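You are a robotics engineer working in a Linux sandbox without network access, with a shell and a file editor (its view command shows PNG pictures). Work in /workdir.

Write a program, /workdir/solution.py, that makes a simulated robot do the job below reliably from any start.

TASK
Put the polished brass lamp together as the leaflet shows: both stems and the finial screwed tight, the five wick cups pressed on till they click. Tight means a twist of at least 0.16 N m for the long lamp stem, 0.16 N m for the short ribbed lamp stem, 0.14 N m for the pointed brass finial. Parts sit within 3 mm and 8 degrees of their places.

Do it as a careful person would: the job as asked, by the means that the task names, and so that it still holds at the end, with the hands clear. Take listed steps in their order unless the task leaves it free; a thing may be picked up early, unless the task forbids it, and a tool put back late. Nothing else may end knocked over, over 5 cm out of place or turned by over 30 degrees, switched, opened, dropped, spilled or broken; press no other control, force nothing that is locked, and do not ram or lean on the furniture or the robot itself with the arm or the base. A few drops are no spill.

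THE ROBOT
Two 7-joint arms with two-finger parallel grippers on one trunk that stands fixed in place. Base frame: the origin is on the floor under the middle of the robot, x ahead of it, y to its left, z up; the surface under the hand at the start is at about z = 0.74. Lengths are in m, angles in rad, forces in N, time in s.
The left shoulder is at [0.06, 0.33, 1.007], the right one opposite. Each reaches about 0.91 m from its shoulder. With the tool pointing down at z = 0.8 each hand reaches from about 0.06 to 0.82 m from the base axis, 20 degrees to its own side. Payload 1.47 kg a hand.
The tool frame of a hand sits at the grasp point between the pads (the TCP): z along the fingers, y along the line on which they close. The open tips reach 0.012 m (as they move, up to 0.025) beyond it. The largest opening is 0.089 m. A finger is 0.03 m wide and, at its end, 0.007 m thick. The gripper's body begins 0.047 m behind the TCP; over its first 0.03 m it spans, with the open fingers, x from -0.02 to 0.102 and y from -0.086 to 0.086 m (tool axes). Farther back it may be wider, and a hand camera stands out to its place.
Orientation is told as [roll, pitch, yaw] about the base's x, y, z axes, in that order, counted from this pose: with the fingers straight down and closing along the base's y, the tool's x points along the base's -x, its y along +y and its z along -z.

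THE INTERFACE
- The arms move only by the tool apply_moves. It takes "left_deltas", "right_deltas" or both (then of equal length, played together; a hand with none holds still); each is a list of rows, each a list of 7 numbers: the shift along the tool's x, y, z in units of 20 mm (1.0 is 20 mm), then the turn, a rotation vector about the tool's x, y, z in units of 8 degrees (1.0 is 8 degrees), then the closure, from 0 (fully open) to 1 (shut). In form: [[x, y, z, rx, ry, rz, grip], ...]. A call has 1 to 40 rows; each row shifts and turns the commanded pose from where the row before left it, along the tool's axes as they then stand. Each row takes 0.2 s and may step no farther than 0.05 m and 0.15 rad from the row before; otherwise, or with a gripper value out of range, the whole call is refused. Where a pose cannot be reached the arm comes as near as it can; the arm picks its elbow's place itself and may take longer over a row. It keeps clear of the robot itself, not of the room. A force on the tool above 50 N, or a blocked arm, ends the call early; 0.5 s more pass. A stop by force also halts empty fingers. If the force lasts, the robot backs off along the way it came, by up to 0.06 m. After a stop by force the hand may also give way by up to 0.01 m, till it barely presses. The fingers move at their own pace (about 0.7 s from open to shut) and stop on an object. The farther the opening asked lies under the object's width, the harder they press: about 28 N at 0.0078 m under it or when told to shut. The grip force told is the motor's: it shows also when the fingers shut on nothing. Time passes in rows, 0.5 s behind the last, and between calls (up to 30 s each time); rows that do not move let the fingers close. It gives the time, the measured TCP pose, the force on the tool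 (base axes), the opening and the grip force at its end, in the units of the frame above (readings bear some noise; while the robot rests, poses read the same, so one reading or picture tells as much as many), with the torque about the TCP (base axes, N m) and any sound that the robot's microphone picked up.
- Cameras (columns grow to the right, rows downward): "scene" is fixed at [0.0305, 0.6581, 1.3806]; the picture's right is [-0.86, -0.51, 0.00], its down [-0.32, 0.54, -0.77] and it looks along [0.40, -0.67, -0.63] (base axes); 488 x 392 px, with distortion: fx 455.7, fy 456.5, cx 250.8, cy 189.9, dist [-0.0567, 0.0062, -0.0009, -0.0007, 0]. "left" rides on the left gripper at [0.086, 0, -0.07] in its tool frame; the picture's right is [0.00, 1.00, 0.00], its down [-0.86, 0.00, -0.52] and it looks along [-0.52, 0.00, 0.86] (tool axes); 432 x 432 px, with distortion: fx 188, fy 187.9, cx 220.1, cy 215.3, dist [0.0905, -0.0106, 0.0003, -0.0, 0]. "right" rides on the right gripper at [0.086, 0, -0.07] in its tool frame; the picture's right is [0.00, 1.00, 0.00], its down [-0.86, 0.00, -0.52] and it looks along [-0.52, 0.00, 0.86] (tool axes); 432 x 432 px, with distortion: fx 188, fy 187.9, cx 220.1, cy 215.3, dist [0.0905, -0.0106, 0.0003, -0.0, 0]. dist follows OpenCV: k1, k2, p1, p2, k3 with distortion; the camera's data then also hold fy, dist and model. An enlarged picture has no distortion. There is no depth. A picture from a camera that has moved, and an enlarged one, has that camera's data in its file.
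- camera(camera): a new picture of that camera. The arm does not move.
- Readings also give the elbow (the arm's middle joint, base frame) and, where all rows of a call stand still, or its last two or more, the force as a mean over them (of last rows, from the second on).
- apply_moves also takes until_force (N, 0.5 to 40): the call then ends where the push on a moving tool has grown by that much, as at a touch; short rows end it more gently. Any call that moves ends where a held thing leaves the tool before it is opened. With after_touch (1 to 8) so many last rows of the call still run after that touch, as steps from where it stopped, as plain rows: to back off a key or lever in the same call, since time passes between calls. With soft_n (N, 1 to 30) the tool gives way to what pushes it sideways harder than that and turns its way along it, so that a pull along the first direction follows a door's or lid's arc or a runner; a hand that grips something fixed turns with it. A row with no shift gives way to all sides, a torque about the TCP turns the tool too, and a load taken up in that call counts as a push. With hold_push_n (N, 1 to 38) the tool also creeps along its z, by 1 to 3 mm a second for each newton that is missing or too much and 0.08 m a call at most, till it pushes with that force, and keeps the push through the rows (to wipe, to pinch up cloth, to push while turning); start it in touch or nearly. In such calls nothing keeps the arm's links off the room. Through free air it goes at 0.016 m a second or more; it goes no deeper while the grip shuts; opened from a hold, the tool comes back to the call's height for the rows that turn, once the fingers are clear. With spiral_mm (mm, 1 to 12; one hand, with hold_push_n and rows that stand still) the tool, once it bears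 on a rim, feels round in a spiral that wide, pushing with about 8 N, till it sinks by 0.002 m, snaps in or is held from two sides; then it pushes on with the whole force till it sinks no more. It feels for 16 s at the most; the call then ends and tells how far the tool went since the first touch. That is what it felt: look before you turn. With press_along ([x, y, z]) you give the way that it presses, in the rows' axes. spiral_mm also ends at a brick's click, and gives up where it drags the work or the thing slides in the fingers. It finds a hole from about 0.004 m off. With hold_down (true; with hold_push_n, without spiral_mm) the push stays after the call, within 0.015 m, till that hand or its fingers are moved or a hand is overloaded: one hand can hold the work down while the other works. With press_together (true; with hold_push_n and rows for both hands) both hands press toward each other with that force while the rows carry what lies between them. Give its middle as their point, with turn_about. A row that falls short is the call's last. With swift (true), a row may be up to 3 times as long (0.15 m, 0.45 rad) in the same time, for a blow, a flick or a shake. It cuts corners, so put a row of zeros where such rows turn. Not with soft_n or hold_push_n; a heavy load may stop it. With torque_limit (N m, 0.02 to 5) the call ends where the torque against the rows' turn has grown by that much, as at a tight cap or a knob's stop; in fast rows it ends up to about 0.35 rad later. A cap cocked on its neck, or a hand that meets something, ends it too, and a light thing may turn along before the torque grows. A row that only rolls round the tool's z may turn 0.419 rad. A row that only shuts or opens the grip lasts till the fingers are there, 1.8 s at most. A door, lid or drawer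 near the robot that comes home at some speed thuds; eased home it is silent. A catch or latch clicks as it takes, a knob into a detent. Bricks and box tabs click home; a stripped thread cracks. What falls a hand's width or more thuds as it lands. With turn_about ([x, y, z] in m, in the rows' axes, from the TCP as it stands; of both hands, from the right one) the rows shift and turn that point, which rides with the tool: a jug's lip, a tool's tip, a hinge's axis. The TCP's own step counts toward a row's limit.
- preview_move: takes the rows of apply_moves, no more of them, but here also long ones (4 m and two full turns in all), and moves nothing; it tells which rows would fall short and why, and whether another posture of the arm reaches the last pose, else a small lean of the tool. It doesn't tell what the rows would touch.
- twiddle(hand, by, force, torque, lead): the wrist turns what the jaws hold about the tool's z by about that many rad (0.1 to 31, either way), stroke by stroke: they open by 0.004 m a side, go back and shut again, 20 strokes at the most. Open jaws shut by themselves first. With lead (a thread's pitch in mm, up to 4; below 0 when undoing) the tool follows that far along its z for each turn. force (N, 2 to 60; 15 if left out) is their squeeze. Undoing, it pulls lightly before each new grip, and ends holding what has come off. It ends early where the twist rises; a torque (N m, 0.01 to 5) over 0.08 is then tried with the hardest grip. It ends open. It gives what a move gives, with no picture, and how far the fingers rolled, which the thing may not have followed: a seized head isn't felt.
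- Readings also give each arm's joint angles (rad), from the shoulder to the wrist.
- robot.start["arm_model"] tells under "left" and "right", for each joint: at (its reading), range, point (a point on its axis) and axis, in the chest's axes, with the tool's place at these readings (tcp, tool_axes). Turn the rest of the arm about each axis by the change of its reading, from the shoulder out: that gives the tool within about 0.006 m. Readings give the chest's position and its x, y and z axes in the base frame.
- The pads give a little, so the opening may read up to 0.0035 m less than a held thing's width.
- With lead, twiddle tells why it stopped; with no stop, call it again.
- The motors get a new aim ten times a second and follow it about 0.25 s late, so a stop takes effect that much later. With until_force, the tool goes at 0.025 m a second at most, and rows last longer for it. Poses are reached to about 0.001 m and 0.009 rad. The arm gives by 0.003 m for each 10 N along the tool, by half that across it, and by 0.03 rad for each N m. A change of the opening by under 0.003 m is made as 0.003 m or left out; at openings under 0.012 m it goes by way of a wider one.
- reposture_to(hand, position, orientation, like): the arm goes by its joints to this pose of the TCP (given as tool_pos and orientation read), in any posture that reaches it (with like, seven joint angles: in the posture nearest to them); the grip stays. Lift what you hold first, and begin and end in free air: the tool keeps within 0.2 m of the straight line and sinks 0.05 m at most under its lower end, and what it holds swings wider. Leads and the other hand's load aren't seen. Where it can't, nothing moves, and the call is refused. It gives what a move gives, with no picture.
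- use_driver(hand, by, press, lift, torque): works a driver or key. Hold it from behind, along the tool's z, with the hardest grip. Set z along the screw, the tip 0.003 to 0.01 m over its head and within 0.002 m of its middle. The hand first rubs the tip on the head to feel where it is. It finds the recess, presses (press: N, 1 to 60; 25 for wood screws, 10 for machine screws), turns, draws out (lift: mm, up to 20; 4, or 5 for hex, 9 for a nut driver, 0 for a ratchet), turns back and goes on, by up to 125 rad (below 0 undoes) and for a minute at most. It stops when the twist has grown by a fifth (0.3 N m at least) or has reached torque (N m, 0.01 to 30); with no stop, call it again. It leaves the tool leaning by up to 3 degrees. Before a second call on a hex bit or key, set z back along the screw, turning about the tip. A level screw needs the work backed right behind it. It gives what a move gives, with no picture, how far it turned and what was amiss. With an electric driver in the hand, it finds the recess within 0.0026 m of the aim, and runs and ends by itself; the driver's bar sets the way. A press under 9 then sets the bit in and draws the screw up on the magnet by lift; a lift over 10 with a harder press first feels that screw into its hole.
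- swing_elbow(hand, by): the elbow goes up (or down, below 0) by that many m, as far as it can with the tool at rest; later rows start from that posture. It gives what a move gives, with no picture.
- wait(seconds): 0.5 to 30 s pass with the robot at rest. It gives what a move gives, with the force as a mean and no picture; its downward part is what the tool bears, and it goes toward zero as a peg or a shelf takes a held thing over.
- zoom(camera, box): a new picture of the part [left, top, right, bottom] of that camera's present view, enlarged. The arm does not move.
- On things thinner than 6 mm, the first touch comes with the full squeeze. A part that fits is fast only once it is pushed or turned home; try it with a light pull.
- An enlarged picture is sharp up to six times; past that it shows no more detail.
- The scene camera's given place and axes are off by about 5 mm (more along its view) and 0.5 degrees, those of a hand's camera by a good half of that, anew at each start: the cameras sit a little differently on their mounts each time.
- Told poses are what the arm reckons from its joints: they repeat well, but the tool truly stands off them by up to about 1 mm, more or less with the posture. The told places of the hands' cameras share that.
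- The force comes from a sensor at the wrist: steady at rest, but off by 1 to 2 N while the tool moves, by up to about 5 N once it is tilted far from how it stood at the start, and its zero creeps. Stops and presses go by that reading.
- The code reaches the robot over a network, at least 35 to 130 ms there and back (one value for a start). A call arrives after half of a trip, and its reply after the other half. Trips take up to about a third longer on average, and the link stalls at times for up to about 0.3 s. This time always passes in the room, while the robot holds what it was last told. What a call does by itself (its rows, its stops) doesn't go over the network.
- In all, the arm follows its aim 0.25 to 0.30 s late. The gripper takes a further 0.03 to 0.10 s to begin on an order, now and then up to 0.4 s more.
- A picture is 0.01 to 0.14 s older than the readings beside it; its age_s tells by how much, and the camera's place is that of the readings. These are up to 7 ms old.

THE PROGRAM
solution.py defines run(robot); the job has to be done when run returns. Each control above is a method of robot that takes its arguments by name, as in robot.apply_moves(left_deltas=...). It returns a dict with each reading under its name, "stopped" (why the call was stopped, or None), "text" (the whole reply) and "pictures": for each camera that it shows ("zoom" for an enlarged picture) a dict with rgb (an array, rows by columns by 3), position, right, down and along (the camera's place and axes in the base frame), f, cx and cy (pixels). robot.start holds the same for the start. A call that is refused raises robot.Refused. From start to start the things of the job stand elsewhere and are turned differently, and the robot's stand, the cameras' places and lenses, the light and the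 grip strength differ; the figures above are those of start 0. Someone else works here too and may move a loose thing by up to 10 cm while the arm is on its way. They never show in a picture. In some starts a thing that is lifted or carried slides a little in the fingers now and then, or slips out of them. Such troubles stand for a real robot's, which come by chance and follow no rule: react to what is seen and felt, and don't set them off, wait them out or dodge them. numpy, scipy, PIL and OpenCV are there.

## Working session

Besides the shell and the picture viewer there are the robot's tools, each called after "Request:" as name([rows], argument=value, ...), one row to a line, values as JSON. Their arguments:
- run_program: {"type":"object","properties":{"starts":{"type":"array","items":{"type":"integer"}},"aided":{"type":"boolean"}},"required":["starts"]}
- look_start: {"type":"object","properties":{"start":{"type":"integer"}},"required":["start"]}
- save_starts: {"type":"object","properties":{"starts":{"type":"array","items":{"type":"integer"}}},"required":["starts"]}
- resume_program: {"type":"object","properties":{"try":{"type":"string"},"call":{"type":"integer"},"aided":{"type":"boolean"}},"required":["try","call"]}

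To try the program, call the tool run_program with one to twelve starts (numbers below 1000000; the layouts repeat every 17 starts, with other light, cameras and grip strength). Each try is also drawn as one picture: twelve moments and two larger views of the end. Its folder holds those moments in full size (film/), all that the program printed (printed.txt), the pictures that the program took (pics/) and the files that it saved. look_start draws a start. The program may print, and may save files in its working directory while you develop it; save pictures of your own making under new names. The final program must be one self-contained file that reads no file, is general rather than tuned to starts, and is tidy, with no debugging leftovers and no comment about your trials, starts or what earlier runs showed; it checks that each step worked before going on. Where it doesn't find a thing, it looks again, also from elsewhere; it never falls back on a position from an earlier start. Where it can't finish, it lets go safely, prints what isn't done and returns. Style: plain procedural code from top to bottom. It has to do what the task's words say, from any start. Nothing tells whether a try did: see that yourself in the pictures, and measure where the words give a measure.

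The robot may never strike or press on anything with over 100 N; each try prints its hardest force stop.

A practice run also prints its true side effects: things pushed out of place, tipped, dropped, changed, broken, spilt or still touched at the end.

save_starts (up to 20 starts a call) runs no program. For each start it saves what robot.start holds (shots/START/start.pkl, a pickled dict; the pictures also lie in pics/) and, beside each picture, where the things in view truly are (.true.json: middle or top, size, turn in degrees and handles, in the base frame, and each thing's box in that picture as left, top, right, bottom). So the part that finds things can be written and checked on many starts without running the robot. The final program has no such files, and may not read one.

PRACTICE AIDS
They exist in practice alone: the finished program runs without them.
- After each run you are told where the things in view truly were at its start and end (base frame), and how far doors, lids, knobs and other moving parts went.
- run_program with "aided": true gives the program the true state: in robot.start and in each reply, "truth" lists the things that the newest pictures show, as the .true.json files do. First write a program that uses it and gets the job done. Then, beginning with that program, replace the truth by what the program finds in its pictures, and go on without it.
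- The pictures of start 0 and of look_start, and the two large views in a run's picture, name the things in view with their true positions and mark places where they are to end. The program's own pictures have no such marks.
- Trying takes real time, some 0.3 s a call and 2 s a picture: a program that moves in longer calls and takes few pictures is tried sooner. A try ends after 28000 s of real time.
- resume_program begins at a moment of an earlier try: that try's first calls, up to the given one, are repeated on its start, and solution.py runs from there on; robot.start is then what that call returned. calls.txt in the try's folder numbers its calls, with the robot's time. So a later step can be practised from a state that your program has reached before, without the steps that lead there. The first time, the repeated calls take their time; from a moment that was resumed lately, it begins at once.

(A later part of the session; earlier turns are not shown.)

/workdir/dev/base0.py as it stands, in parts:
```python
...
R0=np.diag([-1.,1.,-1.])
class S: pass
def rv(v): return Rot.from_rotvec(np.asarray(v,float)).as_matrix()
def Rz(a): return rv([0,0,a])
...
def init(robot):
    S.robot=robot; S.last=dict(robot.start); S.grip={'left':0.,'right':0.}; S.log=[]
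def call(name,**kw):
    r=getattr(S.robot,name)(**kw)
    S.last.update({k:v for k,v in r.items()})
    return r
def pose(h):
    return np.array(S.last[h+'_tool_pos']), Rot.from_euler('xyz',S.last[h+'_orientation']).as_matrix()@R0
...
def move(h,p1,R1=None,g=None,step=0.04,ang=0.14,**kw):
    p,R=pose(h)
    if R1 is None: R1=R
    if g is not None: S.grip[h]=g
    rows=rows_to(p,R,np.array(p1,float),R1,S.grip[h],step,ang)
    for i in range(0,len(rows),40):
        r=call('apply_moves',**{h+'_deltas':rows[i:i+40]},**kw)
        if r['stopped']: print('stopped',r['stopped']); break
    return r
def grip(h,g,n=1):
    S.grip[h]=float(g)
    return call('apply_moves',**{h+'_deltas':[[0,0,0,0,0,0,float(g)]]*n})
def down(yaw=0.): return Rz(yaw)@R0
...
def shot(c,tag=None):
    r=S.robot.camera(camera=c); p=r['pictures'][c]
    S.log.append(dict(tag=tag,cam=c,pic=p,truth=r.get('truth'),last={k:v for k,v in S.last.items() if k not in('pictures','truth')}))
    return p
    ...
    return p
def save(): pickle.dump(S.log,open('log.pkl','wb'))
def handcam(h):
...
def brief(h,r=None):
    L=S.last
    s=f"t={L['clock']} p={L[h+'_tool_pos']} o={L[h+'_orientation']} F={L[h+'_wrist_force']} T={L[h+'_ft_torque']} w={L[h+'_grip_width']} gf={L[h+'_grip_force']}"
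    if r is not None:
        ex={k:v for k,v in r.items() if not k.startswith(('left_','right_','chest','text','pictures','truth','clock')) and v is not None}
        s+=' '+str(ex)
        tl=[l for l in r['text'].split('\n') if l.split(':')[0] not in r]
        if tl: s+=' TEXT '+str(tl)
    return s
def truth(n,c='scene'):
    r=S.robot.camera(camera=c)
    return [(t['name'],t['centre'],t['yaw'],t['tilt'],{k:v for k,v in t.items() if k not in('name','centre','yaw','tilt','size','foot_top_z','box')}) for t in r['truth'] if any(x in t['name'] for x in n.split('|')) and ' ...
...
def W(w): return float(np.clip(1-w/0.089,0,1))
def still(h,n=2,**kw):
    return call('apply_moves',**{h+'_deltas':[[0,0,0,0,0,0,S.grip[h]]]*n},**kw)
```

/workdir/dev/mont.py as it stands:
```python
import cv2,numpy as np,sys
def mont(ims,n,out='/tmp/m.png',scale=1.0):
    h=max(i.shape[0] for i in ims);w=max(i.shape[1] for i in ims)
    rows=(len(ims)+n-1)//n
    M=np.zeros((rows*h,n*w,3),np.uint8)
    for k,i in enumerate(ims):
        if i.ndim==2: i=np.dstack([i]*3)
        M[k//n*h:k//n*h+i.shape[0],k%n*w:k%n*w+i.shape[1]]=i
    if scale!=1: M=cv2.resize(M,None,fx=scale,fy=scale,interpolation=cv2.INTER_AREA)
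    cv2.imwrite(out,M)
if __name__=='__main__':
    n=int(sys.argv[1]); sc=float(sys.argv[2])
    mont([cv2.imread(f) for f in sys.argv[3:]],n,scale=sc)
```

```bash
cd /workdir; sed -e "s/\"left joints allow a turn about the tool's z of\"/turn/; s/\"right joints allow a turn about the tool's z of\"/turn/" runs/004_start0/printed.txt | cut -c1-420 | head -36; P=runs/004_start0/pics; ls $P/*.png | tr '\n' ' '; python3 dev/mont.py 4 0.9 $(ls $P/*zoom.png) $(ls $P/*right.png | sed -n '2,5p') $(ls $P/*left.png | sed -n '2,6p')
```

```text
conv [ 0.   0.2 -0.3] [0.0, 0.0, 0.0]
conv [-0.7 -0.5  0.3] [0.002, -0.002, 0.0]
conv [ 0.3 -0.1  0.7] [0.002, -0.002, -0.002]
conv [ 0.7  0.  -0.6] [-0.003, 0.005, -0.002]
t=6.8 p=[0.3979, 0.0077, 1.1152] o=[-0.078, -0.981, -1.426] F=[0.3, -0.2, -0.3] T=[-0.03, 0.0, -0.03] w=0.0887 gf=0.0 {'left hand out of reach, approached as far as the arm can': 'row 13 (row 13: joint 2, 7 at its end (1 is at the shoulder); short by 0.004 m and 0.105 rad)', turn: [0.0, -6.283]}
t=10.0 p=[0.3994, -0.22, 1.0189] o=[0.002, 0.0, 1.548] F=[-0.2, 0.5, -0.2] T=[-0.06, -0.04, 0.0] w=0.0887 gf=0.1
0.089 t=11.0 p=[0.3992, -0.2198, 1.0194] o=[-0.002, 0.002, 1.543] F=[-0.2, 0.1, -0.1] T=[0.0, -0.03, 0.0] w=0.0887 gf=0.2 {turn: [6.283, 0.0]}
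0.06 t=12.4 p=[0.3991, -0.2199, 1.0197] o=[-0.002, 0.002, 1.543] F=[0.0, -0.1, -0.2] T=[0.02, 0.0, 0.0] w=0.06 gf=0.1 {turn: [6.283, 0.0]}
0.045 t=13.4 p=[0.3991, -0.2199, 1.0197] o=[-0.002, 0.002, 1.543] F=[0.0, 0.1, 0.0] T=[0.0, 0.0, 0.0] w=0.0448 gf=0.1 {turn: [6.283, 0.0]}
0.032 t=14.7 p=[0.3991, -0.2199, 1.0197] o=[-0.002, 0.002, 1.543] F=[-0.4, 0.0, 0.0] T=[0.01, -0.06, 0.0] w=0.0319 gf=0.0 {turn: [6.283, 0.0]}
0.024 t=15.7 p=[0.3991, -0.2199, 1.0197] o=[-0.002, 0.002, 1.543] F=[-0.2, 0.1, 0.0] T=[-0.01, -0.03, 0.0] w=0.0239 gf=0.0 {turn: [6.283, 0.0]}
0.01 t=16.9 p=[0.3991, -0.2199, 1.0197] o=[-0.002, 0.002, 1.543] F=[-0.3, 0.1, -0.1] T=[-0.01, -0.05, 0.0] w=0.0101 gf=0.0 {turn: [6.283, 0.0]}
0 t=18.0 p=[0.3991, -0.2199, 1.0197] o=[-0.002, 0.002, 1.543] F=[-0.1, 0.1, 0.1] T=[-0.01, -0.02, 0.0] w=0.0 gf=22.5 {turn: [6.283, 0.0]}
t=29.9 p=[0.5125, 0.2586, 0.7826] o=[0.0, 0.0, -0.002] F=[-0.1, -0.1, -0.2] T=[0.02, -0.01, 0.0] w=0.0452 gf=0.1
t=31.2 p=[0.5124, 0.2585, 0.7814] o=[0.0, 0.0, -0.002] F=[-0.4, -0.3, -0.2] T=[0.08, 0.03, 0.02] w=0.0236 gf=27.7 {turn: [0.873, -5.061]}
t=33.7 p=[0.5136, 0.2575, 0.9208] o=[0.0, 0.0, -0.002] F=[-0.1, -0.1, -2.1] T=[0.01, -0.02, 0.0] w=0.0236 gf=28.1 {} [-0.07, -0.1, -2.13]
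[('wide drip dish', [0.514, 0.257, 0.901], -38.0, 0, {})]
t=36.6 p=[0.43, 0.011, 0.8847] o=[0.001, 0.0, -0.002] F=[0.0, 0.0, -2.1] T=[-0.02, 0.0, 0.0] w=0.0236 gf=28.1
[('wide drip dish', [0.43, 0.01, 0.865], -38.0, 0, {}), ('brass lamp foot', [0.429, 0.01, 0.799], 90.0, 0, {})]
stopped stopped in row 1 (left hand): the force on the tool changed by as much as was asked; the commanded pose now lies on the row's line, as far along as the tool got
t=38.4 p=[0.4298, 0.0106, 0.8735] o=[0.001, 0.0, -0.002] F=[-0.2, 0.0, -2.1] T=[0.0, -0.02, 0.0] w=0.0236 gf=27.1 {'stopped': "stopped in row 1 (left hand): the force on the tool changed by as much as was asked; the commanded pose now lies on the row's line, as far along as the tool got", turn: [1.396, -5.236], 'stopped in row 1 (left hand)': "the force on the tool changed by as much as was asked; the commanded pose 
t=58.8 p=[0.4246, 0.0134, 0.8255] o=[-0.005, -0.002, 0.002] F=[-1.1, -2.6, 6.1] T=[0.09, -0.01, 0.02] w=0.0232 gf=27.8 {turn: [1.396, -5.061], 'the left tool went since the first touch': [-0.0056, 0.003, -0.0016]}
[('wide drip dish', [0.425, 0.012, 0.808], -44.0, 0, {}), ('brass lamp foot', [0.425, 0.012, 0.799], 87.0, 0, {})]
stopped stopped in row 1 (left hand): the force on the tool changed by as much as was asked; the commanded pose now lies on the row's line, as far along as the tool got
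t=60.0 p=[0.4246, 0.0142, 0.8258] o=[-0.003, 0.0, 0.004] F=[-0.1, -2.6, -2.0] T=[0.0, -0.02, 0.0] w=0.0232 gf=27.8 {'stopped': "stopped in row 1 (left hand): the force on the tool changed by as much as was asked; the commanded pose now lies on the row's line, as far along as the tool got", turn: [1.396, -5.236], 'stopped in row 1 (left hand)': "the force on the tool changed by as much as was asked; the commanded pose
[('wide drip dish', [0.425, 0.013, 0.808], -44.0, 0, {}), ('brass lamp foot', [0.425, 0.013, 0.799], 87.0, 0, {})]
t=61.1 p=[0.4259, 0.0162, 0.8256] o=[-0.004, 0.002, 0.004] F=[-0.1, -0.2, -0.2] T=[0.03, -0.02, 0.0] w=0.0448 gf=0.0 {turn: [1.396, -5.236]}
[('wide drip dish', [0.425, 0.013, 0.808], -44.0, 0, {}), ('brass lamp foot', [0.425, 0.013, 0.799], 87.0, 0, {})]
t=67.3 p=[0.3269, 0.1063, 0.7782] o=[0.002, 0.002, 0.002] F=[0.0, -0.4, 0.0] T=[0.01, -0.01, 0.0] w=0.0315 gf=28.0 {turn: [1.571, -4.538]}
t=69.9 p=[0.3264, 0.1069, 0.9198] o=[0.002, 0.002, 0.002] F=[-0.2, 0.0, -1.1] T=[-0.01, -0.03, 0.0] w=0.0315 gf=27.6 {} [-0.27, 0.0, -0.95]
[('brass bead', [0.326, 0.107, 0.904], 6.0, 0, {}), ('brass bead', [0.368, -0.093, 0.762], -164.0, 0, {})]
stopped stopped in row 4 (left hand): the held thing left the tool; the commanded pose is now the measured one
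stopped stopped in row 1 (left hand): the force on the tool changed by as much as was asked; the commanded pose now lies on the row's line, as far along as the tool got
t=73.9 p=[0.4286, 0.0104, 0.8696] o=[0.007, -0.004, 0.002] F=[-0.3, -0.1, 0.5] T=[0.03, -0.01, 0.01] w=0.0 gf=22.2 {'stopped': "stopped in row 1 (left hand): the force on the tool changed by as much as was asked; the commanded pose now lies on the row's line, as far along as the tool got", turn: [1.396, -5.236], 'stopped in row 1 (left hand)': "the force on the tool changed by as much as was asked; the commanded pose
t=91.1 p=[0.4327, 0.007, 0.8697] o=[0.007, -0.005, 0.004] F=[1.4, 4.4, 8.5] T=[0.13, 0.04, -0.03] w=0.0 gf=22.5 {turn: [1.396, -5.236], 'the left tool went since the first touch': [0.0042, -0.003, 0.0]}
[('brass bead', [0.397, 0.032, 0.811], 78.0, 180, {}), ('brass bead', [0.368, -0.093, 0.762], -164.0, 0, {}), ('brass lamp foot', [0.425, 0.013, 0.799], 87.0, 0, {})]
runs/004_start0/pics/000_left.png runs/004_start0/pics/000_right.png runs/004_start0/pics/000_scene.png runs/004_start0/pics/007_zoom.png runs/004_start0/pics/008_zoom.png runs/004_start0/pics/010_zoom.png runs/004_start0/pics/012_zoom.png runs/004_start0/pics/013_right.png runs/004_start0/pics/017_zoom.png runs/004_start0/pics/018_right.png runs/004_start0/pics/021_zoom.png runs/004_start0/pics/022_right.png runs/004_start0/pics/026_zoom.png runs/004_start0/pics/027_right.png runs/004_start0/pics/034_left.png runs/004_start0/pics/041_left.png runs/004_start0/pics/045_left.png runs/004_start0/pics/049_left.png runs/004_start0/pics/051_left.png runs/004_start0/pics/053_left.png runs/004_start0/pics/063_left.png runs/004_start0/pics/069_left.png runs/004_start0/pics/071_left.png runs/004_start0/pics/076_left.png runs/004_start0/pics/081_left.png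 
```

View /tmp/m.png

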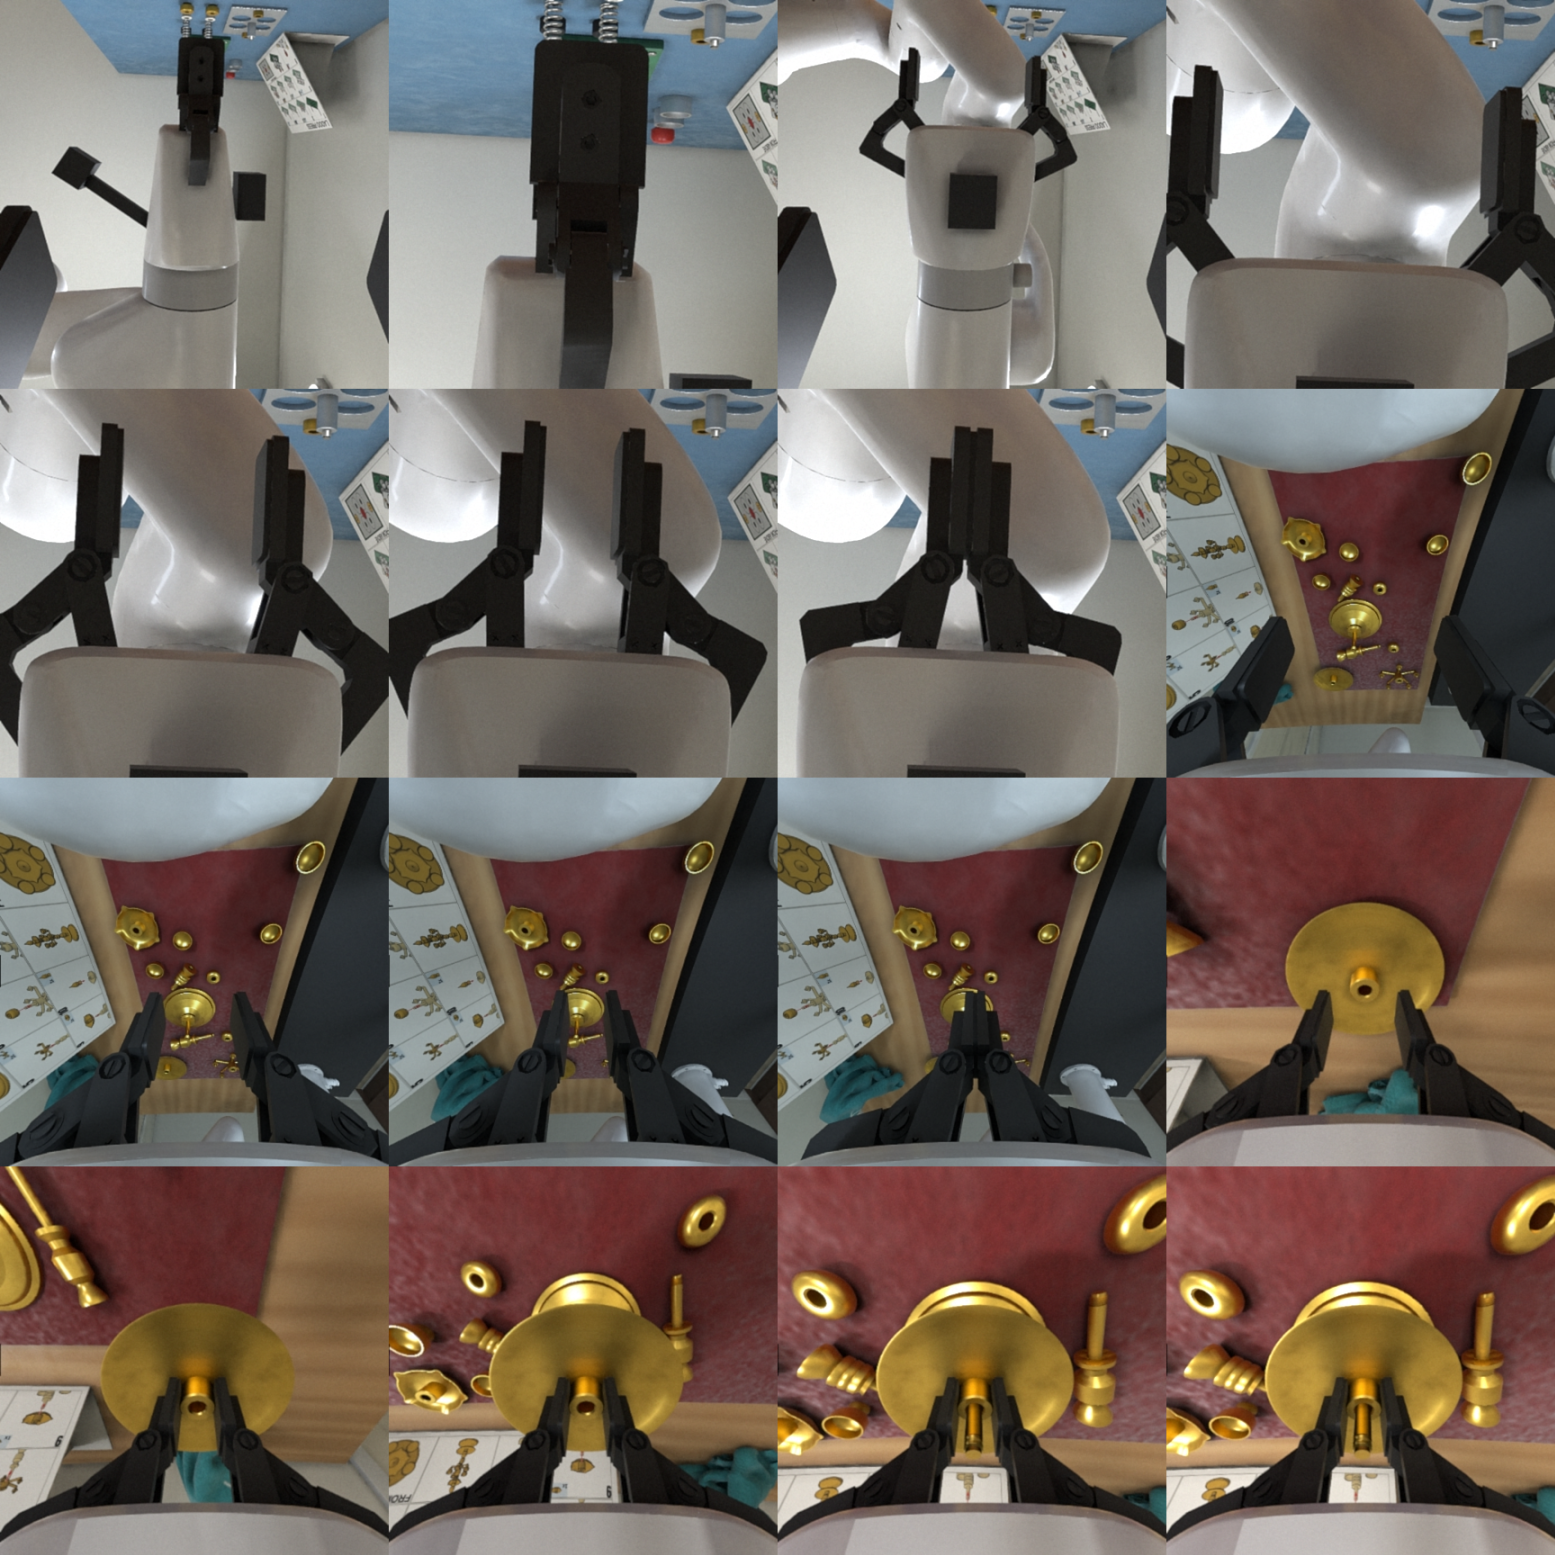

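```bash
cd /workdir/dev; python3 - <<'E'
s=open('base0.py').read()
s=s.replace("""    S.last.update({k:v for k,v in r.items()})
    return r""","""    S.last.update({k:v for k,v in r.items()})
    S.calls.append((name,kw,{k:v for k,v in r.items() if k not in('pictures','truth')}))
    return r""").replace("S.log=[]","S.log=[]; S.calls=[]; S.grip={h:(1. if robot.start[h+'_grip_force']>5 else 1-robot.start[h+'_grip_width']/0.089) for h in('left','right')}")
s=s.replace("def save(): pickle.dump(S.log,open('log.pkl','wb'))","def save(): pickle.dump(S.log,open('log.pkl','wb')); pickle.dump(S.calls,open('calls.pkl','wb'))")
s=s.replace("print('stopped',r['stopped']); break","break")
s=s.replace("'truth','clock')) and v is not None}","'truth','clock','stopped in','left joints','right joints')) and v is not None}\n        if 'stopped' in ex: ex['stopped']=ex['stopped'][:90]")
open('base0.py','w').write(s)
E
cat > e3.py <<'E'
def tr(n,h):
    t=truth(n,h); print('   truth',[(a[:12],b,c,d,e) if e else (a[:12],b,c,d) for a,b,c,d,e in t]); return t
def slip_on(h,P,zt,F,seat,w,yaw=0):
    R=down(yaw)
    move(h,[P[0],P[1],0.93],R,W(w)); move(h,[P[0],P[1],zt+0.02],R); move(h,[P[0],P[1],zt],R); r=grip(h,1); print('grip',brief(h,r))
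    off=zt-0.752
    move(h,[P[0],P[1],F[2]+off+0.02],R,step=0.03); r=move(h,[F[0],F[1],F[2]+off+0.02],R,step=0.03); print(brief(h,r))
    r=move(h,[F[0],F[1],F[2]+off+0.004],R)
    r=move(h,[F[0],F[1],seat+off-0.003],R,until_force=7); print('ins',brief(h,r))
    if pose(h)[0][2]>seat+off+0.002:
        r=move(h,[F[0],F[1],seat+off-0.003],R,until_force=7); print('ins2',brief(h,r))
    r=grip(h,W(w)); move(h,pose(h)[0]+[0,0,0.09])
def run(robot):
    init(robot)
    T=robot.start['truth']
    def get(n,k=0): return np.array([t for t in T if n in t['name']][k]['centre'])
    move('right',[0.35,-0.40,1.1],down())
    h='left'
    # long stem
    C=get('long'); u=np.array([-0.959,-0.283,0]); yaw=np.arctan2(-u[1],-u[0])
    c=C+u*(0.040-0.061); c[2]=0.767
    Rp=Rz(yaw)@rv([0,-np.radians(25),0])@R0
    cz=0.015
    p=c-Rp[:,2]*cz
    move(h,p-Rp[:,2]*0.1,Rp,W(0.046)); move(h,p-Rp[:,2]*0.02,Rp); r=move(h,p,Rp,until_force=4); print(brief(h,r)); r=grip(h,1); print(brief(h,r))
    move(h,p+[0,0,0.14]); shot(h,'held'); tr('long',h)
    Rq=Rz(np.pi/2)@rv([0,np.radians(65),0])@R0
    q=np.array([0.415,0.16,0.752+0.040])-Rq[:,2]*cz
    r=move(h,q+[0,0,0.12],Rz(np.pi/2)@R0); print(brief(h,r)); r=move(h,q+[0,0,0.12],Rq); print(brief(h,r),S.last['left_joint angles']); tr('long',h)
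    move(h,q+[0,0,0.01]); r=move(h,q-[0,0,0.008],until_force=3); print(brief(h,r)); shot('scene','stand'); tr('long',h)
    r=grip(h,W(0.05)); tr('long',h); move(h,pose(h)[0]-Rq[:,2]*0.05); move(h,pose(h)[0]+[0,0,0.16]); move(h,[0.45,0.2,1.0],Rz(np.pi/2)@R0); move(h,[0.45,0.2,1.0],R0)
    L=np.array(tr('long',h)[0][1])
    F=get('foot'); F[2]=0.846
    F[2]=0.88
    D=get('drip'); 
    def on(P,zt,seat,w,top=0.846,yaw=0):
        R=down(yaw); off=zt-0.752
        move(h,[P[0],P[1],0.96],R,W(w)); move(h,[P[0],P[1],zt+0.02],R); move(h,[P[0],P[1],zt],R); r=grip(h,1); print('grip',brief(h,r))
        move(h,[P[0],P[1],0.89+off],R,step=0.03); r=move(h,[F[0],F[1],0.89+off],R,step=0.03); print(brief(h,r))
        r=move(h,[F[0],F[1],top+off+0.004],R)
        for k in range(3):
            r=move(h,[F[0],F[1],seat+off-0.003],R,until_force=7); print('ins',brief(h,r))
            if pose(h)[0][2]<seat+off+0.002: break
        r=grip(h,W(w)); move(h,pose(h)[0]*[1,1,0]+[0,0,0.96])
    on(D,0.782,0.798,0.04); on(get('bead'),0.778,0.818,0.046)
    t=tr('foot|bead|drip',h); F=np.array([a for a in t if 'foot' in a[0]][0][1])
    move(h,[L[0],L[1],0.96],R0,W(0.025)); zt=0.752+0.074+0.023; move(h,[L[0],L[1],zt]); r=grip(h,1); print(brief(h,r)); off=zt-0.752
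    move(h,[L[0],L[1],0.87+off]); r=call('wait',seconds=0.5); print(S.last['left_mean force']); move(h,[F[0],F[1],0.87+off]); move(h,[F[0],F[1],0.85+off]); tr('long',h)
    r=move(h,[F[0],F[1],0.835+off],until_force=5); print('touch',brief(h,r),off); tr('long|foot',h)
    r=still(h,4,hold_push_n=6); print('push',brief(h,r)); 
    print('calls',len(S.calls))
    for k in range(6):
        r=call('twiddle',hand=h,by=6.28,force=25,torque=0.22,lead=1.5); print('tw',brief(h,r)); tr('long|foot',h)
    save()
E
cat base0.py e3.py > ../solution.py
```

```text
(no output)
```

Request:
run_program(starts=[17], aided=true)

```text
start 17: the program ran to its end; ended at 78 s after 66 calls; force stops 0; side effects: none; picture: runs/005_start17/film.png
truly, at the start (base frame, m): wide drip dish middle [0.513, 0.258, 0.762], turned -38.0 degrees; brass bead middle [0.327, 0.107, 0.762], turned 6.0 degrees; five-armed lamp ring middle [0.299, 0.243, 0.764], turned 110.0 degrees; brass bead middle [0.368, -0.093, 0.762], turned -164.0 degrees; five-lipped oil bowl middle [0.513, -0.204, 0.763], turned 94.0 degrees; long lamp stem middle [0.423, 0.115, 0.766], turned -80.0 degrees; short ribbed lamp stem middle [0.44, -0.091, 0.766], turned -21.0 degrees; small wick cup middle [0.235, -0.302, 0.765], turned -6.0 degrees; small wick cup middle [0.492, -0.12, 0.765], turned 150.0 degrees; small wick cup middle [0.266, -0.193, 0.765], turned -99.0 degrees; small wick cup middle [0.477, -0.333, 0.755], turned -129.0 degrees; small wick cup middle [0.429, -0.185, 0.765], turned 26.0 degrees; pointed brass finial middle [0.326, -0.382, 0.754], turned 32.0 degrees; brass lamp foot middle [0.429, 0.01, 0.799], turned 90.0 degrees; red felt board middle [0.389, 0.01, 0.746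], turned -90.0 degrees; brass lamp leaflet middle [0.722, -0.152, 0.873], turned -92.0 degrees
truly, at the end (base frame, m): wide drip dish middle [0.43, 0.01, 0.808], turned -39.0 degrees; brass bead middle [0.429, 0.01, 0.828], turned 6.0 degrees; five-armed lamp ring middle [0.299, 0.243, 0.764], turned 110.0 degrees; brass bead middle [0.368, -0.093, 0.762], turned -164.0 degrees; five-lipped oil bowl middle [0.513, -0.204, 0.763], turned 94.0 degrees; long lamp stem middle [0.423, 0.123, 0.767], turned 107.0 degrees; short ribbed lamp stem middle [0.44, -0.091, 0.766], turned -21.0 degrees; small wick cup middle [0.235, -0.302, 0.765], turned -6.0 degrees; small wick cup middle [0.492, -0.12, 0.765], turned 150.0 degrees; small wick cup middle [0.266, -0.193, 0.765], turned -99.0 degrees; small wick cup middle [0.477, -0.333, 0.755], turned -129.0 degrees; small wick cup middle [0.429, -0.185, 0.765], turned 26.0 degrees; pointed brass finial middle [0.326, -0.382, 0.754], turned 32.0 degrees; brass lamp foot middle [0.429, 0.01, 0.799], turned 90.0 degrees; red felt board middle [0.389, 0.01, 0.746], turned -90.0 degrees; brass lamp leaflet middle [0.722, -0.152, 0.873], turned -92.0 degrees
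, ('brass lamp f', [0.429, 0.01, 0.799], 90.0, 0)]
t=57.6 p=[0.4233, 0.1237, 0.8495] o=[-0.002, 0.003, 0.0] F=[0.0, -0.1, -0.3] T=[0.0, -0.01, 0.01] w=0.0 gf=22.2 {}
[0.4, -0.14, 0.11]
   truth [('long lamp st', [0.423, 0.123, 0.767], 107.0, 91)]
touch t=63.1 p=[0.4288, 0.0106, 0.9317] o=[-0.002, 0.005, 0.0] F=[0.2, -0.4, 0.2] T=[0.05, 0.03, 0.01] w=0.0 gf=22.7 {} 0.09699999999999998
   truth [('long lamp st', [0.423, 0.123, 0.767], 107.0, 91), ('brass lamp f', [0.429, 0.01, 0.799], 90.0, 0)]
push t=64.5 p=[0.4295, 0.0103, 0.9216] o=[-0.002, 0.005, 0.0] F=[0.2, -0.2, 0.2] T=[0.03, 0.01, 0.02] w=0.0 gf=22.6 {}
calls 44
tw t=66.6 p=[0.4296, 0.0103, 0.9218] o=[-0.002, 0.003, 0.0] F=[0.3, 0.0, 0.3] T=[0.0, 0.04, 0.02] w=0.0 gf=22.2 {'stopped': 'the jaws are shut, and hold nothing', 'fingers rolled': 0.0, 'strokes': 0}
   truth [('long lamp st', [0.423, 0.123, 0.767], 107.0, 91), ('brass lamp f', [0.429, 0.01, 0.799], 90.0, 0)]
tw t=68.8 p=[0.4296, 0.0103, 0.9218] o=[-0.002, 0.003, 0.0] F=[0.1, -0.1, 0.2] T=[0.02, 0.0, 0.01] w=0.0 gf=22.6 {'stopped': 'the jaws are shut, and hold nothing', 'fingers rolled': 0.0, 'strokes': 0}
   truth [('long lamp st', [0.423, 0.123, 0.767], 107.0, 91), ('brass lamp f', [0.429, 0.01, 0.799], 90.0, 0)]
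tw t=71.0 p=[0.4296, 0.0103, 0.9219] o=[-0.002, 0.003, 0.0] F=[0.1, -0.1, 0.2] T=[0.02, 0.0, 0.02] w=0.0 gf=22.8 {'stopped': 'the jaws are shut, and hold nothing', 'fingers rolled': 0.0, 'strokes': 0}
   truth [('long lamp st', [0.423, 0.123, 0.767], 107.0, 91), ('brass lamp f', [0.429, 0.01, 0.799], 90.0, 0)]
tw t=73.1 p=[0.4296, 0.0103, 0.9218] o=[-0.002, 0.003, 0.0] F=[0.2, -0.2, 0.4] T=[0.02, 0.02, 0.02] w=0.0 gf=22.6 {'stopped': 'the jaws are shut, and hold nothing', 'fingers rolled': 0.0, 'strokes': 0}
   truth [('long lamp st', [0.423, 0.123, 0.767], 107.0, 91), ('brass lamp f', [0.429, 0.01, 0.799], 90.0, 0)]
tw t=75.3 p=[0.4296, 0.0103, 0.9219] o=[-0.002, 0.003, 0.0] F=[0.3, -0.1, 0.4] T=[0.02, 0.03, 0.01] w=0.0 gf=22.0 {'stopped': 'the jaws are shut, and hold nothing', 'fingers rolled': 0.0, 'strokes': 0}
   truth [('long lamp st', [0.423, 0.123, 0.767], 107.0, 91), ('brass lamp f', [0.429, 0.01, 0.799], 90.0, 0)]
tw t=77.5 p=[0.4296, 0.0103, 0.9219] o=[-0.002, 0.003, 0.0] F=[0.1, -0.2, 0.3] T=[0.03, 0.01, 0.02] w=0.0 gf=22.7 {'stopped': 'the jaws are shut, and hold nothing', 'fingers rolled': 0.0, 'strokes': 0}
   truth [('long lamp st', [0.423, 0.123, 0.767], 107.0, 91), ('brass lamp f', [0.429, 0.01, 0.799], 90.0, 0)]
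```

```bash
cd /workdir; cut -c1-480 runs/005*/printed.txt
```

```text
t=5.6 p=[0.4368, 0.1187, 0.7811] o=[-0.002, -0.436, 0.291] F=[0.0, -0.4, 0.5] T=[0.04, 0.03, 0.03] w=0.0455 gf=0.1 {}
t=6.6 p=[0.437, 0.1194, 0.7813] o=[-0.003, -0.436, 0.293] F=[0.8, -0.7, 0.2] T=[-0.01, 0.07, 0.01] w=0.0293 gf=28.6 {}
   truth [('long lamp st', [0.423, 0.123, 0.767], 107.0, 91)]
t=10.6 p=[0.4149, 0.1734, 0.9182] o=[0.003, 0.002, 1.574] F=[0.3, -0.1, -0.2] T=[0.0, 0.04, 0.01] w=0.0 gf=22.7 {}
t=13.0 p=[0.4151, 0.1737, 0.9191] o=[-0.002, 1.129, 1.569] F=[-0.1, 0.1, -0.3] T=[-0.06, 0.01, 0.02] w=0.0 gf=22.1 {} [0.054, -0.044, -0.188, 2.529, 1.187, 1.297, -2.463]
   truth [('long lamp st', [0.423, 0.123, 0.767], 107.0, 91)]
t=15.7 p=[0.4146, 0.1732, 0.7908] o=[0.004, 1.129, 1.572] F=[-0.3, 0.1, 0.1] T=[0.01, -0.01, 0.05] w=0.0 gf=22.6 {}
   truth [('long lamp st', [0.423, 0.123, 0.767], 107.0, 91)]
   truth [('long lamp st', [0.423, 0.123, 0.767], 107.0, 91)]
   truth [('long lamp st', [0.423, 0.123, 0.767], 107.0, 91)]
grip t=29.9 p=[0.5124, 0.2582, 0.7816] o=[0.0, -0.003, -0.003] F=[-0.3, -0.2, 0.3] T=[0.08, -0.03, 0.01] w=0.0235 gf=27.3 {}
t=33.9 p=[0.4313, 0.0095, 0.9205] o=[-0.003, 0.0, 0.005] F=[0.4, 0.2, -2.0] T=[-0.04, 0.06, 0.01] w=0.0235 gf=27.2 {}
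ins t=38.0 p=[0.4292, 0.0102, 0.8276] o=[0.005, 0.003, -0.002] F=[0.3, -0.2, -1.9] T=[0.02, 0.06, 0.02] w=0.0235 gf=27.9 {'stopped': 'stopped in row 2 (left hand): the force on the tool changed by as much as was asked; the c'}
grip t=45.3 p=[0.3271, 0.1075, 0.7781] o=[0.004, -0.003, -0.002] F=[-0.3, 0.1, 0.1] T=[0.03, 0.01, 0.01] w=0.0316 gf=27.9 {}
t=48.6 p=[0.4301, 0.0099, 0.9155] o=[0.002, -0.006, 0.007] F=[0.2, -0.3, -0.4] T=[0.05, 0.04, 0.01] w=0.0316 gf=27.4 {}
ins t=51.7 p=[0.4295, 0.0101, 0.8438] o=[-0.001, 0.003, 0.0] F=[0.2, -0.2, 0.5] T=[0.04, 0.0, 0.01] w=0.0316 gf=28.1 {'stopped': 'stopped in row 1 (left hand): the force on the tool changed by as much as was asked; the c'}
   truth [('wide drip di', [0.43, 0.01, 0.808], -39.0, 0), ('brass bead', [0.429, 0.01, 0.828], 6.0, 0), ('brass bead', [0.368, -0.093, 0.762], -164.0, 0), ('brass lamp f', [0.429, 0.01, 0.799], 90.0, 0)]
t=57.6 p=[0.4233, 0.1237, 0.8495] o=[-0.002, 0.003, 0.0] F=[0.0, -0.1, -0.3] T=[0.0, -0.01, 0.01] w=0.0 gf=22.2 {}
[0.4, -0.14, 0.11]
   truth [('long lamp st', [0.423, 0.123, 0.767], 107.0, 91)]
touch t=63.1 p=[0.4288, 0.0106, 0.9317] o=[-0.002, 0.005, 0.0] F=[0.2, -0.4, 0.2] T=[0.05, 0.03, 0.01] w=0.0 gf=22.7 {} 0.09699999999999998
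   truth [('long lamp st', [0.423, 0.123, 0.767], 107.0, 91), ('brass lamp f', [0.429, 0.01, 0.799], 90.0, 0)]
push t=64.5 p=[0.4295, 0.0103, 0.9216] o=[-0.002, 0.005, 0.0] F=[0.2, -0.2, 0.2] T=[0.03, 0.01, 0.02] w=0.0 gf=22.6 {}
calls 44
tw t=66.6 p=[0.4296, 0.0103, 0.9218] o=[-0.002, 0.003, 0.0] F=[0.3, 0.0, 0.3] T=[0.0, 0.04, 0.02] w=0.0 gf=22.2 {'stopped': 'the jaws are shut, and hold nothing', 'fingers rolled': 0.0, 'strokes': 0}
   truth [('long lamp st', [0.423, 0.123, 0.767], 107.0, 91), ('brass lamp f', [0.429, 0.01, 0.799], 90.0, 0)]
tw t=68.8 p=[0.4296, 0.0103, 0.9218] o=[-0.002, 0.003, 0.0] F=[0.1, -0.1, 0.2] T=[0.02, 0.0, 0.01] w=0.0 gf=22.6 {'stopped': 'the jaws are shut, and hold nothing', 'fingers rolled': 0.0, 'strokes': 0}
   truth [('long lamp st', [0.423, 0.123, 0.767], 107.0, 91), ('brass lamp f', [0.429, 0.01, 0.799], 90.0, 0)]
tw t=71.0 p=[0.4296, 0.0103, 0.9219] o=[-0.002, 0.003, 0.0] F=[0.1, -0.1, 0.2] T=[0.02, 0.0, 0.02] w=0.0 gf=22.8 {'stopped': 'the jaws are shut, and hold nothing', 'fingers rolled': 0.0, 'strokes': 0}
   truth [('long lamp st', [0.423, 0.123, 0.767], 107.0, 91), ('brass lamp f', [0.429, 0.01, 0.799], 90.0, 0)]
tw t=73.1 p=[0.4296, 0.0103, 0.9218] o=[-0.002, 0.003, 0.0] F=[0.2, -0.2, 0.4] T=[0.02, 0.02, 0.02] w=0.0 gf=22.6 {'stopped': 'the jaws are shut, and hold nothing', 'fingers rolled': 0.0, 'strokes': 0}
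   truth [('long lamp st', [0.423, 0.123, 0.767], 107.0, 91), ('brass lamp f', [0.429, 0.01, 0.799], 90.0, 0)]
tw t=75.3 p=[0.4296, 0.0103, 0.9219] o=[-0.002, 0.003, 0.0] F=[0.3, -0.1, 0.4] T=[0.02, 0.03, 0.01] w=0.0 gf=22.0 {'stopped': 'the jaws are shut, and hold nothing', 'fingers rolled': 0.0, 'strokes': 0}
   truth [('long lamp st', [0.423, 0.123, 0.767], 107.0, 91), ('brass lamp f', [0.429, 0.01, 0.799], 90.0, 0)]
tw t=77.5 p=[0.4296, 0.0103, 0.9219] o=[-0.002, 0.003, 0.0] F=[0.1, -0.2, 0.3] T=[0.03, 0.01, 0.02] w=0.0 gf=22.7 {'stopped': 'the jaws are shut, and hold nothing', 'fingers rolled': 0.0, 'strokes': 0}
   truth [('long lamp st', [0.423, 0.123, 0.767], 107.0, 91), ('brass lamp f', [0.429, 0.01, 0.799], 90.0, 0)]
```

```bash
cd /workdir; python3 -c "
import pickle
C=pickle.load(open('runs/005_start17/calls.pkl','rb'))
for n,kw,r in C[3:8]:
    print(n,{k:(len(v) if isinstance(v,list) else v) for k,v in kw.items()},r['clock'],r['stopped'],r['left_tool_pos'],r['left_grip_width'],r['left_wrist_force'])
print(C[5][2]['text'])
C=pickle.load(open('runs/004_start0/log.pkl','rb'))
"; ls runs/005_start17/film; python3 dev/mont.py 2 1 runs/005_start17/pics/00[5-9]_left.png runs/005_start17/film/01* | head
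```

```text
apply_moves {'left_deltas': 1, 'until_force': 4} 5.6 None [0.4368, 0.1187, 0.7811] 0.0455 [0.0, -0.4, 0.5]
apply_moves {'left_deltas': 1} 6.6 None [0.437, 0.1194, 0.7813] 0.0293 [0.8, -0.7, 0.2]
apply_moves {'left_deltas': 4} 7.8 stopped in row 4 (left hand): the held thing left the tool; the commanded pose is now the measured one [0.4362, 0.1188, 0.8979] 0.0 [0.7, -0.3, -0.5]
apply_moves {'left_deltas': 10} 10.6 None [0.4149, 0.1734, 0.9182] 0.0 [0.3, -0.1, -0.2]
apply_moves {'left_deltas': 9} 13.0 None [0.4151, 0.1737, 0.9191] 0.0 [-0.1, 0.1, -0.3]
clock: 7.8
left_tool_pos: [0.4362, 0.1188, 0.8979]
left_orientation: [-0.004, -0.436, 0.292]
left_wrist_force: [0.7, -0.3, -0.5]
left_ft_torque: [0.05, 0.06, 0.01]
left_grip_width: 0.0
left_grip_force: 23.0
left_joint angles: [0.101, -0.201, 0.51, 2.546, -0.478, 0.543, -1.85]
left_elbow: [0.0439, 0.306, 1.303]
right_tool_pos: [0.3496, -0.4002, 1.1]
right_orientation: [0.002, -0.002, 0.002]
right_wrist_force: [0.0, 0.0, 0.1]
right_ft_torque: [0.0, -0.01, 0.0]
right_grip_width: 0.0887
right_grip_force: 0.1
right_joint angles: [1.11, -1.026, -0.703, 2.14, -0.613, 1.843, -2.635]
right_elbow: [-0.012, -0.551, 1.193]
left joints allow a turn about the tool's z of: [1.222, -5.934]
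chest position: [0.0001, 0.0001, 1.0072]
chest axes: [[1.0, 0.0, 0.0], [0.0, 1.0, 0.0], [0.0, 0.0, 1.0]]
stopped in row 4 (left hand): the held thing left the tool; the commanded pose is now the measured one
00_0s.png
01_6s.png
02_16s.png
03_22s.png
04_28s.png
05_34s.png
06_44s.png
07_49s.png
08_55s.png
09_61s.png
10_73s.png
11_78s.png
```

View /tmp/m.png

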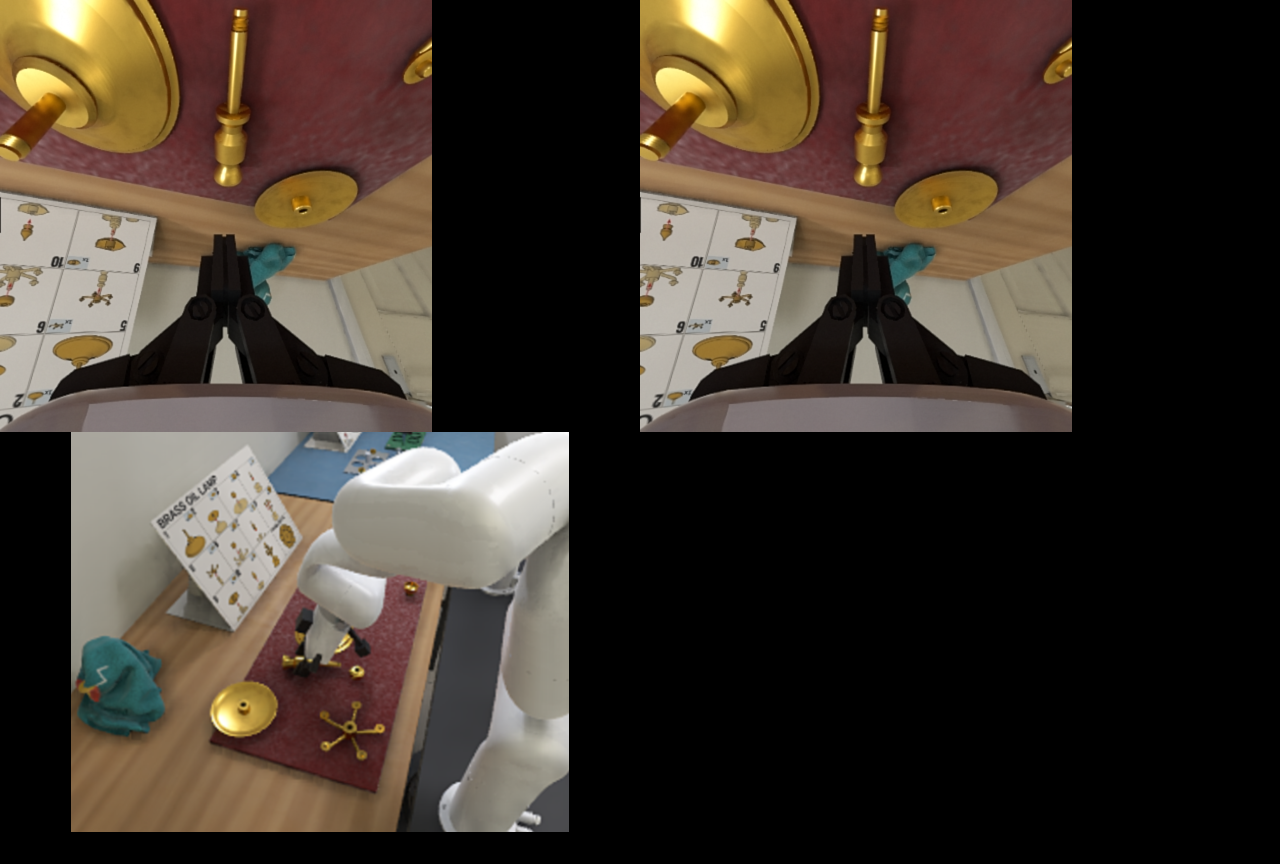

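```bash
cd /workdir/dev; cat > e4.py <<'E'
def run(robot):
    init(robot)
    h='left'
    T=robot.start['truth']
    C=np.array([t for t in T if 'long' in t['name']][0]['centre'])
    u=np.array([-0.959,-0.283,0]); yaw=np.arctan2(-u[1],-u[0])
    for cz,th,step in ((0.015,25,0.04),(0.015,25,0.015),(0.011,0,0.04),(0.015,25,0.04),(0.016,0,0.04),(0.015,25,0.01)):
        c=C+u*(0.040-0.061); c[2]=0.767
        Rp=Rz(yaw)@rv([0,-np.radians(th),0])@R0
        p=c-Rp[:,2]*cz
        move(h,p-Rp[:,2]*0.06,Rp,W(0.046)); r=move(h,p,Rp,step=0.02); f=S.last['left_wrist_force']; r=grip(h,1); w=S.last['left_grip_width']; gf=S.last['left_grip_force']; f2=S.last['left_wrist_force']
        r=move(h,p+[0,0,0.12],step=step); s=r['stopped']
        t=truth('long',h)
        print(cz,th,step,f,f2,w,gf,'->',s and s[:60],S.last['left_grip_width'],S.last['left_wrist_force'],np.round(np.array(t[0][1])-C-(pose(h)[0]-p),4),t[0][3])
        if not s: move(h,p+[0,0,0.001],step=0.02); grip(h,W(0.046)); move(h,p-Rp[:,2]*0.06)
        C=np.array(truth('long',h)[0][1])
    save()
E
cat base0.py e4.py > ../solution.py
```

```text
(no output)
```

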